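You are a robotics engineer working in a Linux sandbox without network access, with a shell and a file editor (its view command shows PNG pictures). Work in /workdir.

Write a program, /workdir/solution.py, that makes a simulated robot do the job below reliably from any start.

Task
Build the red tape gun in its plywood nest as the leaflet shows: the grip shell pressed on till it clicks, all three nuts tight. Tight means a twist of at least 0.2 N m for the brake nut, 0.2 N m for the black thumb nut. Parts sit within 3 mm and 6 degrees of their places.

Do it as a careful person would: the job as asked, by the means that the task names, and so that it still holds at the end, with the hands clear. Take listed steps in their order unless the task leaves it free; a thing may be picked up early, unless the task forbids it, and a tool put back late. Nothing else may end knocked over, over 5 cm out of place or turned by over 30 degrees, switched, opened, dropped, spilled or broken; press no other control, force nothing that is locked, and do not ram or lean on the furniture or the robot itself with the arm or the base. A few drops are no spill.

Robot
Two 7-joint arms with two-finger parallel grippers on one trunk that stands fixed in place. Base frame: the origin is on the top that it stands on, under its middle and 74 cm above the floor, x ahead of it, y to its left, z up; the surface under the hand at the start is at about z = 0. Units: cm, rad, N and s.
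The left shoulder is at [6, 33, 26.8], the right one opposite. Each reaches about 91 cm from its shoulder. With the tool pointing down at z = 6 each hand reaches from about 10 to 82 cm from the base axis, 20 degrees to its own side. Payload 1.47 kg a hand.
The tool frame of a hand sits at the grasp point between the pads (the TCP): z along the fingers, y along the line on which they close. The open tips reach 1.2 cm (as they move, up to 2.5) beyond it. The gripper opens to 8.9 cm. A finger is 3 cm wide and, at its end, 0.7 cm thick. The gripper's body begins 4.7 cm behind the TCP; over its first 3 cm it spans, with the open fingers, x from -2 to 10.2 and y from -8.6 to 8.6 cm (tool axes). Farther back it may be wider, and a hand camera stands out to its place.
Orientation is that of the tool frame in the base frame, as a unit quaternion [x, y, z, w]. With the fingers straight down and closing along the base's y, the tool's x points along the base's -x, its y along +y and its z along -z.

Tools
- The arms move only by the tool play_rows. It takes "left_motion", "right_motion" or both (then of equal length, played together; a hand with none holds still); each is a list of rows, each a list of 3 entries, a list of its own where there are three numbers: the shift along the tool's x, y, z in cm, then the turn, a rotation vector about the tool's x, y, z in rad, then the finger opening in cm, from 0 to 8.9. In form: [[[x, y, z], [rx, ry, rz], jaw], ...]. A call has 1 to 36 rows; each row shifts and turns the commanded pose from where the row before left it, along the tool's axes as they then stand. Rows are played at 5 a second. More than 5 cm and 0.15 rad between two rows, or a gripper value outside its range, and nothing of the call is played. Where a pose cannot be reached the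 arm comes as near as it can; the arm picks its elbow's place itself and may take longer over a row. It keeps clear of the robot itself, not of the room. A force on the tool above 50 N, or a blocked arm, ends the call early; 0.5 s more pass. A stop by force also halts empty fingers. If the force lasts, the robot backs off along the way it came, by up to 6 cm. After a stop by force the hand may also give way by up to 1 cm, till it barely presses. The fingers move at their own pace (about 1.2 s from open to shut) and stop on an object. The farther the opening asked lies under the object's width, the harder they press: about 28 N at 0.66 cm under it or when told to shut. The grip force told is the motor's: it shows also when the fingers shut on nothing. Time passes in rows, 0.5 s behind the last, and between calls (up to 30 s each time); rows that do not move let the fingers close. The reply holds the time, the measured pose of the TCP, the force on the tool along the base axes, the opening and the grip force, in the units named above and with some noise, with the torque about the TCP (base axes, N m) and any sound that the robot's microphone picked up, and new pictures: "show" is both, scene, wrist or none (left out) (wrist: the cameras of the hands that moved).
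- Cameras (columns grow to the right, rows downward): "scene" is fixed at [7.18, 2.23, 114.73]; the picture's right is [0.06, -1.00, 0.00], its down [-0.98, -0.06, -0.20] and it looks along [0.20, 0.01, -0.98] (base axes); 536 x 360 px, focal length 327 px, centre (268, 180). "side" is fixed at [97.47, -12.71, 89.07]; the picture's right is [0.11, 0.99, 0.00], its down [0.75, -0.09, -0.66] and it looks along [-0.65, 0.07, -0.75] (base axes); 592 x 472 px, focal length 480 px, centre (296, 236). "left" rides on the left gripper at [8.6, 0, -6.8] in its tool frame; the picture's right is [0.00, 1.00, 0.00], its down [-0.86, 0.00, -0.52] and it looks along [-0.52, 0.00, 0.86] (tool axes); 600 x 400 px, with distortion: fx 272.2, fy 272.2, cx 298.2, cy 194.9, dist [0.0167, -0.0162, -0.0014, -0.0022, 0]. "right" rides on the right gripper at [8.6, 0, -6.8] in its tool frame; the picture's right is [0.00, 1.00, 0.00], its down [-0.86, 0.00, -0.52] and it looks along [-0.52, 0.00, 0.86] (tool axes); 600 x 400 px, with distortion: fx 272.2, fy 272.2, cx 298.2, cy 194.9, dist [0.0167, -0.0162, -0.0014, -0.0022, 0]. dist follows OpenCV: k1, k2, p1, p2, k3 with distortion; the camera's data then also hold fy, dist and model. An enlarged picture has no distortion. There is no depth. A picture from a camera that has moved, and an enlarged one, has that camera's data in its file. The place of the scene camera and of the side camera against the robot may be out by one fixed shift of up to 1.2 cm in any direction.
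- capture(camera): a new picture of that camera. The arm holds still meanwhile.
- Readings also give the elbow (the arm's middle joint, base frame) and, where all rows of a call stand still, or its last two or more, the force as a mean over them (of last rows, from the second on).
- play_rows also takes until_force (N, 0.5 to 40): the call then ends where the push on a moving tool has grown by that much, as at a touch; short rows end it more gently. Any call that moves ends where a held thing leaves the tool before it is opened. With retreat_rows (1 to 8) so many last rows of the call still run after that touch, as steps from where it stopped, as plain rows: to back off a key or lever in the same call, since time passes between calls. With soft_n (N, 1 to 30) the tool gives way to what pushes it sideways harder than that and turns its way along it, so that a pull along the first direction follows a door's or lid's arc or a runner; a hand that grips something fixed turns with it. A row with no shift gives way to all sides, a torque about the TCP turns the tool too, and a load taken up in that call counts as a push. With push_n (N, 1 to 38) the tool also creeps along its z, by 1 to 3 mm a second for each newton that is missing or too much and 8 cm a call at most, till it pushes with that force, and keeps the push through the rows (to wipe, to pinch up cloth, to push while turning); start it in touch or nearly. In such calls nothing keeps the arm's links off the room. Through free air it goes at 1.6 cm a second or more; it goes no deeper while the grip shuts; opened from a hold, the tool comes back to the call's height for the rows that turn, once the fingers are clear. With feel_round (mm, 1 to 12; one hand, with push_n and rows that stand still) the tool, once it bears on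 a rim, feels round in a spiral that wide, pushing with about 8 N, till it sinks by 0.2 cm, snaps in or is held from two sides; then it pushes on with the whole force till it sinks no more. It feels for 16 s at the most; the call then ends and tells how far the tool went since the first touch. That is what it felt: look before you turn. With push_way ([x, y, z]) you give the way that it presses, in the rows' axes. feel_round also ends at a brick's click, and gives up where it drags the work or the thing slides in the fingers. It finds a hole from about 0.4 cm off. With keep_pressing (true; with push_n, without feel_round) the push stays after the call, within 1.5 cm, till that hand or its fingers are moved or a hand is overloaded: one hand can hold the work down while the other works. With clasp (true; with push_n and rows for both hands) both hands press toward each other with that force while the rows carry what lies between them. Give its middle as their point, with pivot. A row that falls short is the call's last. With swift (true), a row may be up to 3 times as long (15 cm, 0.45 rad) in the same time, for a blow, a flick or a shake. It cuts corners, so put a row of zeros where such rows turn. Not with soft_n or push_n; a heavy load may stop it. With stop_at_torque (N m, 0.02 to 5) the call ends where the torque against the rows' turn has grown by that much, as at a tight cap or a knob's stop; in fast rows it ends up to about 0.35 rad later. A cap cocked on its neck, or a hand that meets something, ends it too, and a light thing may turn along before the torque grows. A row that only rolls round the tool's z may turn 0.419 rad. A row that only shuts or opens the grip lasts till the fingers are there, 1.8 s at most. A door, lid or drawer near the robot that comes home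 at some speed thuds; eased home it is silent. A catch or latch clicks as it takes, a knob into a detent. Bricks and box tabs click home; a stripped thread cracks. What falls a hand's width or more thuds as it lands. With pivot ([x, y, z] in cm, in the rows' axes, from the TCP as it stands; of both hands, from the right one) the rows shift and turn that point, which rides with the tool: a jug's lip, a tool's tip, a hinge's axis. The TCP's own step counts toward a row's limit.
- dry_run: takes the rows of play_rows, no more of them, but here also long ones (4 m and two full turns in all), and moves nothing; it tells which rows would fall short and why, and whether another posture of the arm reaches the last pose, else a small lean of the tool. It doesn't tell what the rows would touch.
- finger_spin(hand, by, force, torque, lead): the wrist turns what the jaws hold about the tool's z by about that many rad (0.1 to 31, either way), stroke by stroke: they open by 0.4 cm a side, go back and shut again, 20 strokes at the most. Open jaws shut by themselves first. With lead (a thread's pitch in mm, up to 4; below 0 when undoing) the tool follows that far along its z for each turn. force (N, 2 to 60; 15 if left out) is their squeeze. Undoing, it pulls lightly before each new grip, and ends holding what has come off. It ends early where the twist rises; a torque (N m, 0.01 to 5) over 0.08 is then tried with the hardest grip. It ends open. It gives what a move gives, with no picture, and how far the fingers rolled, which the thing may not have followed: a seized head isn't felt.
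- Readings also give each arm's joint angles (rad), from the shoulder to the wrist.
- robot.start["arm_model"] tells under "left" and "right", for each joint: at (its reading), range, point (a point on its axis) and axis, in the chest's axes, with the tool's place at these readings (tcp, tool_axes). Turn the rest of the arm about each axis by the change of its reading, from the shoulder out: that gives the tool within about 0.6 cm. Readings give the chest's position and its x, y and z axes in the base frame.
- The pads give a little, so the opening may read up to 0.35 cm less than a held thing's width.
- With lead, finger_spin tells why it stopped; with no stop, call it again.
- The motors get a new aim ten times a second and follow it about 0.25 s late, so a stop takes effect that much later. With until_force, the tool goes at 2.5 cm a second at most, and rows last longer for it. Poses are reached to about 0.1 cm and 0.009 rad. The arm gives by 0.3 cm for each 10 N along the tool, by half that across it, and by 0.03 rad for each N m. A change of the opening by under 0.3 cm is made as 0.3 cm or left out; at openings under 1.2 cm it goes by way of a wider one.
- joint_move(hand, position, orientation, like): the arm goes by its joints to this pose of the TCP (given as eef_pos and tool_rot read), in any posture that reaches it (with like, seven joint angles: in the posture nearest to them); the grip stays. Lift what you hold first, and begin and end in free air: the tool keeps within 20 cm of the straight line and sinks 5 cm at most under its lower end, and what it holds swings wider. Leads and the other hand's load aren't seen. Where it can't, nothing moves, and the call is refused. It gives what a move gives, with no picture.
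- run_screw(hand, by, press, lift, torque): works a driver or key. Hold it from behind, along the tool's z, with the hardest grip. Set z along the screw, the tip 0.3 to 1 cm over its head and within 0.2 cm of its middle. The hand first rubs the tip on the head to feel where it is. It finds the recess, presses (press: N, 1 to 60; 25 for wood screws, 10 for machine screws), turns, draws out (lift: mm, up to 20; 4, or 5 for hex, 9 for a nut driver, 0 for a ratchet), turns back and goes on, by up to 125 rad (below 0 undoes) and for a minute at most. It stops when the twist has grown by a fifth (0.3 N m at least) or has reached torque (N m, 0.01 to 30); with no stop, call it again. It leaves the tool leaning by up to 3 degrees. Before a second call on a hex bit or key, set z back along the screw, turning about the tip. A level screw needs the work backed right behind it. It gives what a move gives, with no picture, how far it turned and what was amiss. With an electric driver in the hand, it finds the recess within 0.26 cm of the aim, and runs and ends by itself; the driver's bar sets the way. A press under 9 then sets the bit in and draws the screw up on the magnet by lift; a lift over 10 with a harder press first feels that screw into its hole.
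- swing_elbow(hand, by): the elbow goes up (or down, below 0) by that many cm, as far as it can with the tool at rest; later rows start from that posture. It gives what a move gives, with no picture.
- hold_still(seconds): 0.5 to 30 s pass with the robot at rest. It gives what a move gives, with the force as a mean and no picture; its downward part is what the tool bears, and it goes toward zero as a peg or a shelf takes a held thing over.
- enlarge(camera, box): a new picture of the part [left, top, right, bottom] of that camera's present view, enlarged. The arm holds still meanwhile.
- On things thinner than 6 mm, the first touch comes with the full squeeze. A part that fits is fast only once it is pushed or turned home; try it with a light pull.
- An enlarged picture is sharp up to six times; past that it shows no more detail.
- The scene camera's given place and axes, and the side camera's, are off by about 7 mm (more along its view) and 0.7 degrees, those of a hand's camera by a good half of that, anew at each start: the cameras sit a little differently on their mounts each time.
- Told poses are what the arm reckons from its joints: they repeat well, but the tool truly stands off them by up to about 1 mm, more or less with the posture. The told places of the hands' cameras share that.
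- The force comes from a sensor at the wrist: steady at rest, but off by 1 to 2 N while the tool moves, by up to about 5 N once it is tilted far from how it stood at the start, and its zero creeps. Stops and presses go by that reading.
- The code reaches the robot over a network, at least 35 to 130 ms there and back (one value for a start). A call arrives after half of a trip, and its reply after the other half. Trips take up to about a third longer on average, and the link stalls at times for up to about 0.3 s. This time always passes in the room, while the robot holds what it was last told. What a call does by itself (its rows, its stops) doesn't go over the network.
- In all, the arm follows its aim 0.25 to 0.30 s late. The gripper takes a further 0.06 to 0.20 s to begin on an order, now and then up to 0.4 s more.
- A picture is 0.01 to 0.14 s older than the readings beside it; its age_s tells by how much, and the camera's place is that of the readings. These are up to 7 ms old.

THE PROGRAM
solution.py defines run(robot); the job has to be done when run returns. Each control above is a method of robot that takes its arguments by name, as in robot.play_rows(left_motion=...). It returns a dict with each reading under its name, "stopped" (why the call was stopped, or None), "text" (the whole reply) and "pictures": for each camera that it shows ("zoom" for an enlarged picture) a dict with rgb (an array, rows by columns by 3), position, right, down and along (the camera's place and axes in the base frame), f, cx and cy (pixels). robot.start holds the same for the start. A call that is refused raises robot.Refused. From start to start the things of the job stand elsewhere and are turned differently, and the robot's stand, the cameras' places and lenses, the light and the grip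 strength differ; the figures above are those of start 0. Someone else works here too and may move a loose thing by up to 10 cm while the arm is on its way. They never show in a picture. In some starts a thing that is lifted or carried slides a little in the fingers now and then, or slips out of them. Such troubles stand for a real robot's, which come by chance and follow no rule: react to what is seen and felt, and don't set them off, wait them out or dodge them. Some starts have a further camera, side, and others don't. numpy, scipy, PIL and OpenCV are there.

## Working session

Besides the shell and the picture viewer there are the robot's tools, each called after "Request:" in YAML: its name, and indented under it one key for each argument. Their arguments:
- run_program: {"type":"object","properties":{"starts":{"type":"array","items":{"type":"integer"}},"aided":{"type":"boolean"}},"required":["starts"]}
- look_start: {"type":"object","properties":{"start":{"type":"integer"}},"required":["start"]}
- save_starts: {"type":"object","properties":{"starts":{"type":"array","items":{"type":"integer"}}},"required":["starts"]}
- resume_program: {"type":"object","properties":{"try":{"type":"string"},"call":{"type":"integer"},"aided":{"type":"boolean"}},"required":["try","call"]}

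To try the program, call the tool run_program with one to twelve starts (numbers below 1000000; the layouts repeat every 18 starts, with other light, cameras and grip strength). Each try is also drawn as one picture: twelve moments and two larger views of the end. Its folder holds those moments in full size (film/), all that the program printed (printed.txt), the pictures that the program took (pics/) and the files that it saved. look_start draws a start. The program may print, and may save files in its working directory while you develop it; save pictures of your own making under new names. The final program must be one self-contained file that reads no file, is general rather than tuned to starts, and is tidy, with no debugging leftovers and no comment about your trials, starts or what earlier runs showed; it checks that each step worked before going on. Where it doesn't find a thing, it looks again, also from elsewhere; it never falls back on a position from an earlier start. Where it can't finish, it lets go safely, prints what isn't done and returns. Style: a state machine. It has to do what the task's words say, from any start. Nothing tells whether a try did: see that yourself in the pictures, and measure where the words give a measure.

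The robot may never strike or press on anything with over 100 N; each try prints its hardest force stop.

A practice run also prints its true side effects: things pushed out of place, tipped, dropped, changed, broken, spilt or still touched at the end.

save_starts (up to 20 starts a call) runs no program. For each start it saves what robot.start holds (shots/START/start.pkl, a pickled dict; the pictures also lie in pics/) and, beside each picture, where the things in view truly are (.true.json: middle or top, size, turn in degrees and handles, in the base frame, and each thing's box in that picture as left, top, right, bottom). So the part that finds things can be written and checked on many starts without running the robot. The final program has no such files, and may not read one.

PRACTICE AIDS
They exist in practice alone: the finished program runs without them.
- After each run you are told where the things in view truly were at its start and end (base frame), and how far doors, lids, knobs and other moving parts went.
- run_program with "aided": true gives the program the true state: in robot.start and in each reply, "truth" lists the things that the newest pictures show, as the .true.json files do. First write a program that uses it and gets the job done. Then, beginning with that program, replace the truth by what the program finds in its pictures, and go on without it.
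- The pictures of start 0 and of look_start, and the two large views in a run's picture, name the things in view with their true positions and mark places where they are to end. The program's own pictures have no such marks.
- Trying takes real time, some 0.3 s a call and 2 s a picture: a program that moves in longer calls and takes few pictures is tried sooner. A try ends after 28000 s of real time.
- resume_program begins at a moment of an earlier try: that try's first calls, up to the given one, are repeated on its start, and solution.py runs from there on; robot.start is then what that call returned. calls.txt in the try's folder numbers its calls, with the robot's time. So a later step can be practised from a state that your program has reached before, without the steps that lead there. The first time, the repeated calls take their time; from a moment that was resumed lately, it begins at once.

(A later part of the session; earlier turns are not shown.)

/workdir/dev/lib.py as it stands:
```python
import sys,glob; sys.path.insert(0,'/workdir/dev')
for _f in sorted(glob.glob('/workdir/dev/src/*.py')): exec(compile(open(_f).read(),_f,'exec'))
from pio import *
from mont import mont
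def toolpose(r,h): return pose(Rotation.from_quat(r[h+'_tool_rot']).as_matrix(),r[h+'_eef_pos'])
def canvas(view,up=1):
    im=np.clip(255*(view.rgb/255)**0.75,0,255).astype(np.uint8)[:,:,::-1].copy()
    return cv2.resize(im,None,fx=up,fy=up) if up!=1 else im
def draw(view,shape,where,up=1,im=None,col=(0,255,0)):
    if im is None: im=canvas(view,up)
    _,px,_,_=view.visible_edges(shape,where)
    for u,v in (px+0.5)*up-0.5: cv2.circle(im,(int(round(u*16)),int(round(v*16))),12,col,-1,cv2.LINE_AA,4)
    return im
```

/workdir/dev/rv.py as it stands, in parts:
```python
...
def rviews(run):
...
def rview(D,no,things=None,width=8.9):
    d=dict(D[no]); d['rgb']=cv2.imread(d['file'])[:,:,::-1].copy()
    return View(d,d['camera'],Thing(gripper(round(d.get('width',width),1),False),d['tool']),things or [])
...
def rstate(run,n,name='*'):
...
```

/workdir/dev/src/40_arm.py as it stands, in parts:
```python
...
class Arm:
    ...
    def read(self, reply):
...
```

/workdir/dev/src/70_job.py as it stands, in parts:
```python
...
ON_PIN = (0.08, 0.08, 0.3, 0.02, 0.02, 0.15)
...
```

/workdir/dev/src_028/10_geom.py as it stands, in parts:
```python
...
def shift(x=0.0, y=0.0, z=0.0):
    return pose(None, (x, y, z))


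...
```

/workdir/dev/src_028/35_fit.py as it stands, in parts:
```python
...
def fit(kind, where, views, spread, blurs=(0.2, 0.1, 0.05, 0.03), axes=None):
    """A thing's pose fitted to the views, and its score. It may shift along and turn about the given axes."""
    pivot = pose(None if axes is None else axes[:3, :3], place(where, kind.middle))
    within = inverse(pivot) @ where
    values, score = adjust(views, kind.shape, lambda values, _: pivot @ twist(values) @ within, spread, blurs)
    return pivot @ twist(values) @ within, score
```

View /tmp/a.png

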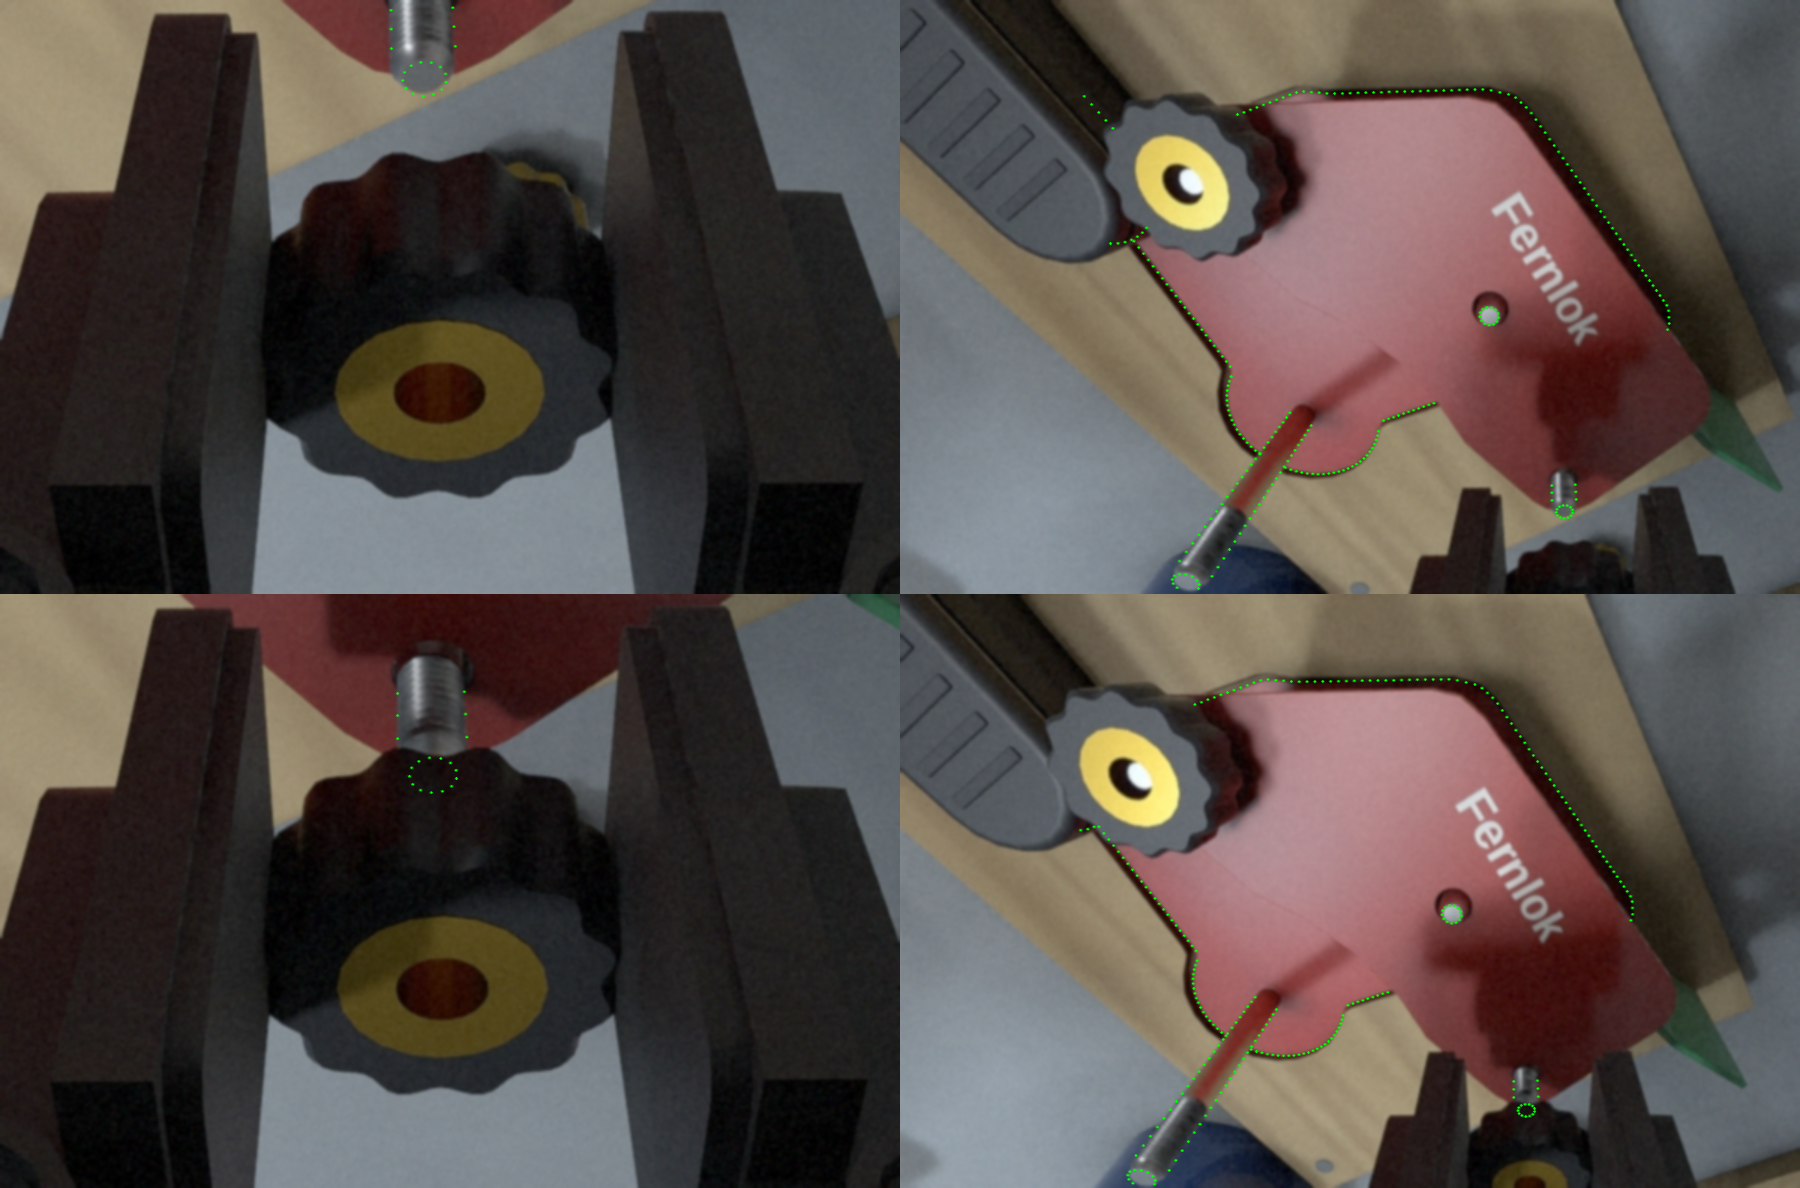

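```bash
cd /workdir; cat > dev/t_insp.py <<'E'
"""inspection fits with a stale seat"""
exec(open('/workdir/dev/rv.py').read())
rng=np.random.default_rng(0)
def trial(j,views,seat,blurs,sp):
    step,part=j.step,j.part; trials=[(0.0,None)]
    for above in np.arange(0.0, step.entry - step.height + 0.1, 0.45):
        where, score = fit(part.kind, shift(z=above) @ seat, views, sp, blurs)
        if np.linalg.norm((where - seat)[:2, 3]) < 0.5 and where[2, 3] > seat[2, 3] - 0.3:
            trials.append((score * (0.9 if above else 1.0), where))
    s,w=max(trials,key=lambda t:t[0]); return f'{s/part.kind.clarity:.2f}@{(w-seat)[2,3] if s else 0:+.1f}'
for run in sys.argv[1:]:
  D=rviews(run)
  for f in sorted(glob.glob(run+'/st_*_inspect.pkl')):
    n=int(f.split('st_')[1][:4]); j=rstate(run,n,'inspect'); ids=[d['no'] for d in D if d['state']==n][:2]
    j.part.where=j.seat
    views=[rview(D,i,j.bench.things) for i in ids]; out=[]; a=rng.uniform(0,6.3)
    for off in (0,0.3):
        seat=shift(off*math.cos(a),off*math.sin(a))@j.seat
        out+=[trial(j,views,seat,b,sp) for b,sp in (((0.2,0.1,0.05,0.03),ON_PIN),((0.3,0.2,0.1,0.05,0.03),(0.2,0.2,0.3,0.02,0.02,0.15)),((0.4,0.3,0.2,0.1,0.05,0.03),(0.3,0.3,0.1,0.01,0.01,0.15)))]+['|']
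    print(run[5:],n,j.part.kind.name[:14].ljust(14),' '.join(out),flush=True)
E
(OMP_NUM_THREADS=1 python dev/t_insp.py runs/028_start22 runs/024_start7 > /tmp/r0.txt 2>&1 &  OMP_NUM_THREADS=1 python dev/t_insp.py runs/028_start23 runs/024_start14 > /tmp/r1.txt 2>&1; wait); cat /tmp/r0.txt /tmp/r1.txt
```

```text
028_start22 310 grip shell     1.02@+0.0 1.08@+0.0 1.06@+0.1 | 0.98@+0.3 0.92@+0.1 1.06@+0.1 |
028_start22 325 grip shell     1.03@-0.0 0.95@-0.0 0.95@+0.0 | 0.72@+0.2 1.03@-0.0 0.93@+0.0 |
028_start22 389 tape wiper     1.06@-0.0 1.05@-0.0 1.05@-0.0 | 0.57@+0.2 0.71@-0.0 1.05@-0.0 |
028_start22 559 tape guide     0.91@+0.0 0.91@+0.0 0.91@+0.0 | 0.39@+0.0 0.91@+0.0 0.91@+0.0 |
028_start22 592 rubber roller  1.19@-0.1 1.19@-0.1 1.19@-0.1 | 1.19@-0.1 1.19@-0.1 1.19@-0.1 |
028_start22 621 spacer sleeve  1.15@-0.0 1.15@-0.0 1.14@-0.0 | 1.14@-0.0 1.15@-0.0 1.14@-0.0 |
028_start22 650 spacer sleeve  1.11@+0.0 1.12@+0.0 1.12@+0.0 | 1.12@+0.0 1.12@+0.0 1.12@+0.0 |
028_start22 681 side plate     1.02@-0.1 1.02@-0.1 1.02@-0.1 | 1.02@-0.1 1.02@-0.1 1.02@-0.1 |
028_start22 710 black thumb nu 0.68@+0.6 0.68@+0.6 0.69@+0.6 | 0.45@+0.3 0.67@+0.6 0.67@+0.6 |
028_start22 725 black thumb nu 0.83@-0.1 0.83@-0.1 0.83@-0.1 | 0.18@-0.0 0.18@+0.2 0.83@-0.1 |
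028_start22 782 black thumb nu 0.45@+0.2 0.73@+0.6 0.73@+0.6 | 0.42@+0.2 0.44@+0.2 0.43@+0.2 |
028_start22 835 black thumb nu 0.86@+0.5 0.95@+0.5 0.86@+0.5 | 0.48@+0.9 0.86@+0.5 0.86@+0.5 |
028_start22 850 black thumb nu 0.88@-0.0 0.87@-0.0 0.87@-0.0 | 0.20@+0.1 0.87@-0.0 0.87@-0.0 |
028_start22 883 brake pad      1.16@-0.0 1.16@-0.0 1.16@-0.0 | 0.88@+0.1 0.89@+0.1 1.16@-0.0 |
028_start22 914 tape hub       0.79@-0.1 0.82@-0.2 0.87@-0.0 | 0.68@-0.1 0.83@-0.2 0.87@-0.0 |
028_start22 943 tape roll      0.88@+0.1 0.88@+0.1 0.88@+0.1 | 0.88@+0.1 0.88@+0.1 0.88@+0.1 |
028_start22 987 brake spring   0.76@+0.0 0.79@-0.0 0.79@-0.0 | 0.55@-0.2 0.85@-0.1 0.82@-0.0 |
028_start22 1016 brass washer   0.96@-0.1 0.96@-0.1 0.99@-0.1 | 0.75@+0.1 0.99@-0.1 0.99@-0.1 |
028_start22 1045 brake nut      0.71@+0.7 0.71@+0.7 0.73@+0.7 | 0.75@+0.7 0.72@+0.7 0.72@+0.7 |
028_start22 1060 brake nut      0.97@-0.0 0.97@-0.0 0.96@-0.0 | 0.48@+0.3 0.96@-0.0 0.96@-0.0 |
024_start7 191 grip shell     1.19@+0.2 1.16@+0.2 1.16@+0.2 | 1.01@+0.2 1.15@+0.2 1.15@+0.2 |
024_start7 206 grip shell     1.20@+0.1 1.19@+0.2 1.12@+0.1 | 1.01@+0.0 1.10@+0.1 1.12@+0.1 |
024_start7 238 tape wiper     0.87@-0.0 0.87@-0.0 0.87@-0.0 | 0.88@-0.0 0.88@-0.0 0.87@-0.0 |
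024_start7 288 tape guide     1.02@+0.0 1.02@+0.0 1.02@+0.0 | 0.45@-0.0 1.02@+0.0 1.02@+0.0 |
024_start7 320 rubber roller  1.03@-0.0 1.03@-0.0 1.03@-0.0 | 1.02@-0.0 1.03@-0.0 1.03@-0.0 |
024_start7 349 spacer sleeve  1.11@-0.0 1.11@-0.0 1.11@-0.0 | 1.09@-0.0 1.11@-0.0 1.11@-0.0 |
024_start7 393 spacer sleeve  1.23@-0.1 1.23@-0.1 1.23@-0.1 | 0.61@+0.2 1.23@-0.1 1.23@-0.1 |
024_start7 422 side plate     0.91@-0.1 0.91@-0.1 0.92@-0.1 | 0.94@-0.1 0.91@-0.1 0.92@-0.1 |
024_start7 451 black thumb nu 0.84@+0.6 0.84@+0.6 0.84@+0.6 | 0.53@+0.2 0.50@+0.2 0.84@+0.6 |
024_start7 466 black thumb nu 1.06@-0.0 1.06@-0.0 1.06@-0.0 | 0.23@+0.8 0.56@-0.1 1.06@-0.0 |
024_start7 495 black thumb nu 0.92@+0.5 0.92@+0.5 0.92@+0.5 | 0.53@+0.9 0.53@+0.8 0.92@+0.5 |
024_start7 510 black thumb nu 0.78@-0.1 0.78@-0.1 0.76@-0.1 | 0.78@-0.1 0.77@-0.1 0.77@-0.1 |
024_start7 543 brake pad      1.14@+0.0 1.14@+0.0 1.14@+0.0 | 0.83@+0.1 1.14@+0.0 1.14@+0.0 |
024_start7 572 tape hub       1.12@-0.0 1.12@-0.0 1.12@-0.0 | 0.78@-0.1 1.11@-0.0 1.12@-0.0 |
024_start7 616 tape roll      0.95@+0.0 0.95@+0.0 0.95@+0.0 | 0.95@+0.0 0.95@+0.0 0.95@+0.0 |
024_start7 646 brake spring   0.85@-0.1 1.03@-0.2 0.94@-0.1 | 0.73@-0.2 0.96@-0.2 0.96@-0.1 |
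024_start7 677 brass washer   1.25@+0.0 1.26@+0.0 1.25@+0.0 | 1.03@+0.1 1.26@+0.0 1.25@+0.0 |
024_start7 709 brake nut      0.92@+0.7 0.92@+0.7 0.92@+0.7 | 0.48@+1.0 0.92@+0.7 0.92@+0.7 |
024_start7 724 brake nut      1.00@-0.1 1.01@-0.1 1.00@-0.1 | 0.46@+0.3 0.56@+0.2 0.99@-0.1 |
028_start23 299 grip shell     1.17@+0.2 1.18@+0.2 1.17@+0.2 | 0.90@+0.4 0.91@+0.3 1.16@+0.2 |
028_start23 312 grip shell     1.04@+0.2 1.04@+0.2 0.99@+0.1 | 1.02@+0.2 0.98@+0.2 0.99@+0.1 |
028_start23 449 tape wiper     0.80@-0.1 0.82@-0.1 0.74@-0.1 | 0.42@+0.3 0.79@-0.1 0.74@-0.1 |
028_start23 899 tape guide     0.87@-0.0 0.87@-0.0 0.87@-0.0 | 0.80@+0.0 0.88@-0.0 0.87@-0.0 |
028_start23 928 rubber roller  0.86@-0.0 0.87@-0.0 0.86@-0.0 | 0.47@+0.0 0.86@-0.0 0.86@-0.0 |
028_start23 957 spacer sleeve  1.01@-0.0 1.01@-0.0 1.01@-0.0 | 1.00@-0.0 1.01@-0.0 1.00@-0.0 |
028_start23 986 spacer sleeve  1.14@-0.0 1.14@-0.0 1.14@-0.0 | 0.51@-0.1 1.14@-0.0 1.14@-0.0 |
028_start23 1015 side plate     1.02@+0.0 0.92@+0.0 1.02@+0.0 | 0.91@+0.0 0.92@+0.0 1.02@+0.0 |
028_start23 1044 black thumb nu 0.70@+0.6 0.70@+0.6 0.70@+0.6 | 0.49@+0.3 0.72@+0.6 0.75@+0.7 |
028_start23 1059 black thumb nu 0.93@+0.0 0.92@+0.0 0.92@+0.0 | 0.84@+0.1 0.93@+0.0 0.93@+0.0 |
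028_start23 1088 black thumb nu 0.87@+0.6 0.87@+0.6 0.87@+0.6 | 0.87@+0.6 0.87@+0.6 0.87@+0.6 |
028_start23 1103 black thumb nu 0.82@+0.1 0.81@+0.1 0.81@+0.1 | 0.53@+0.4 0.54@+0.4 0.53@+0.4 |
028_start23 1132 brake pad      1.05@+0.0 1.05@+0.0 1.05@+0.0 | 0.87@-0.1 1.04@+0.0 1.04@+0.0 |
028_start23 1180 tape hub       0.82@+0.0 0.88@-0.0 1.02@+0.1 | 0.80@-0.0 1.04@-0.1 1.02@+0.1 |
028_start23 1211 tape roll      0.75@+0.0 0.75@+0.0 0.75@+0.0 | 0.77@+0.0 0.75@+0.0 0.75@+0.0 |
028_start23 1246 brake spring   0.77@-0.1 0.72@-0.0 0.92@-0.1 | 0.75@+0.1 0.80@+0.0 0.88@+0.0 |
028_start23 1275 brass washer   1.06@-0.0 1.06@-0.0 1.05@-0.0 | 1.01@-0.0 1.06@-0.0 1.05@-0.0 |
028_start23 1304 brake nut      0.88@+0.7 0.88@+0.7 0.89@+0.7 | 0.56@+0.4 0.88@+0.7 0.88@+0.7 |
028_start23 1319 brake nut      0.77@+0.0 0.76@+0.0 0.75@+0.0 | 0.82@+0.0 0.76@+0.0 0.75@+0.0 |
024_start14 212 grip shell     0.96@+0.1 0.87@+0.1 0.85@+0.2 | 0.89@+0.1 0.96@+0.1 0.84@+0.2 |
024_start14 225 grip shell     0.89@-0.0 0.91@+0.1 0.91@+0.1 | 0.85@+0.2 0.93@+0.1 0.81@+0.2 |
024_start14 254 tape wiper     0.98@-0.0 0.98@-0.0 0.98@-0.0 | 0.56@+0.2 0.86@+0.0 0.98@-0.0 |
024_start14 283 tape guide     0.94@+0.0 0.94@+0.0 0.94@+0.0 | 0.35@-0.1 0.94@+0.0 0.94@+0.0 |
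024_start14 328 rubber roller  0.90@+0.0 0.90@+0.0 0.90@+0.0 | 0.90@+0.0 0.90@+0.0 0.90@+0.0 |
024_start14 357 spacer sleeve  1.01@+0.0 1.02@+0.0 1.02@+0.0 | 1.02@+0.0 1.02@+0.0 1.02@+0.0 |
024_start14 386 spacer sleeve  1.08@+0.0 1.08@+0.0 1.08@+0.0 | 1.07@+0.0 1.08@+0.0 1.08@+0.0 |
024_start14 416 side plate     0.93@-0.0 0.94@-0.1 0.93@-0.0 | 0.36@-0.1 0.26@+1.4 0.25@+1.3 |
024_start14 445 black thumb nu 1.04@+0.7 1.04@+0.7 1.03@+0.7 | 1.04@+0.7 1.04@+0.7 1.03@+0.7 |
024_start14 460 black thumb nu 1.15@+0.1 1.15@+0.1 1.15@+0.1 | 0.57@-0.3 1.15@+0.1 1.15@+0.1 |
024_start14 490 black thumb nu 1.00@+0.6 1.00@+0.6 1.00@+0.6 | 0.51@+0.9 1.01@+0.6 1.00@+0.6 |
024_start14 505 black thumb nu 0.98@+0.0 0.99@+0.0 0.99@+0.0 | 0.53@+0.4 0.53@+0.4 0.99@+0.0 |
024_start14 534 brake pad      0.90@+0.0 0.89@+0.0 0.90@+0.0 | 0.64@+0.1 0.72@+0.0 0.89@+0.0 |
024_start14 580 tape hub       1.14@+0.0 1.14@+0.0 1.13@+0.0 | 0.75@+0.0 1.14@+0.0 1.13@+0.0 |
024_start14 609 tape roll      0.89@+0.1 0.89@+0.1 0.89@+0.1 | 0.89@+0.1 0.89@+0.1 0.89@+0.1 |
024_start14 658 brake spring   0.89@+0.1 0.89@+0.1 0.88@+0.1 | 0.70@+0.1 0.89@+0.1 0.89@+0.1 |
024_start14 687 brass washer   1.10@+0.0 1.00@+0.0 0.98@+0.0 | 0.59@-0.1 0.99@+0.0 0.98@+0.0 |
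024_start14 716 brake nut      1.00@+0.8 1.00@+0.8 1.00@+0.8 | 1.00@+0.8 1.00@+0.8 1.00@+0.8 |
024_start14 731 brake nut      1.18@+0.0 1.18@+0.0 1.17@+0.0 | 0.49@+0.3 0.57@+0.3 1.17@+0.0 |
```

```bash
cd /workdir; ls; wc -l dev/src/*.py
```

```text
all_truth.txt
dev
pics
runs
shots
show.py
solution.py
start0
   222 dev/src/10_geom.py
    47 dev/src/20_frame.py
   273 dev/src/25_parts.py
   167 dev/src/30_view.py
    38 dev/src/35_fit.py
   171 dev/src/37_search.py
   213 dev/src/40_arm.py
   174 dev/src/50_bench.py
   213 dev/src/55_grasp.py
   243 dev/src/60_finder.py
   546 dev/src/70_job.py
  2307 total
```

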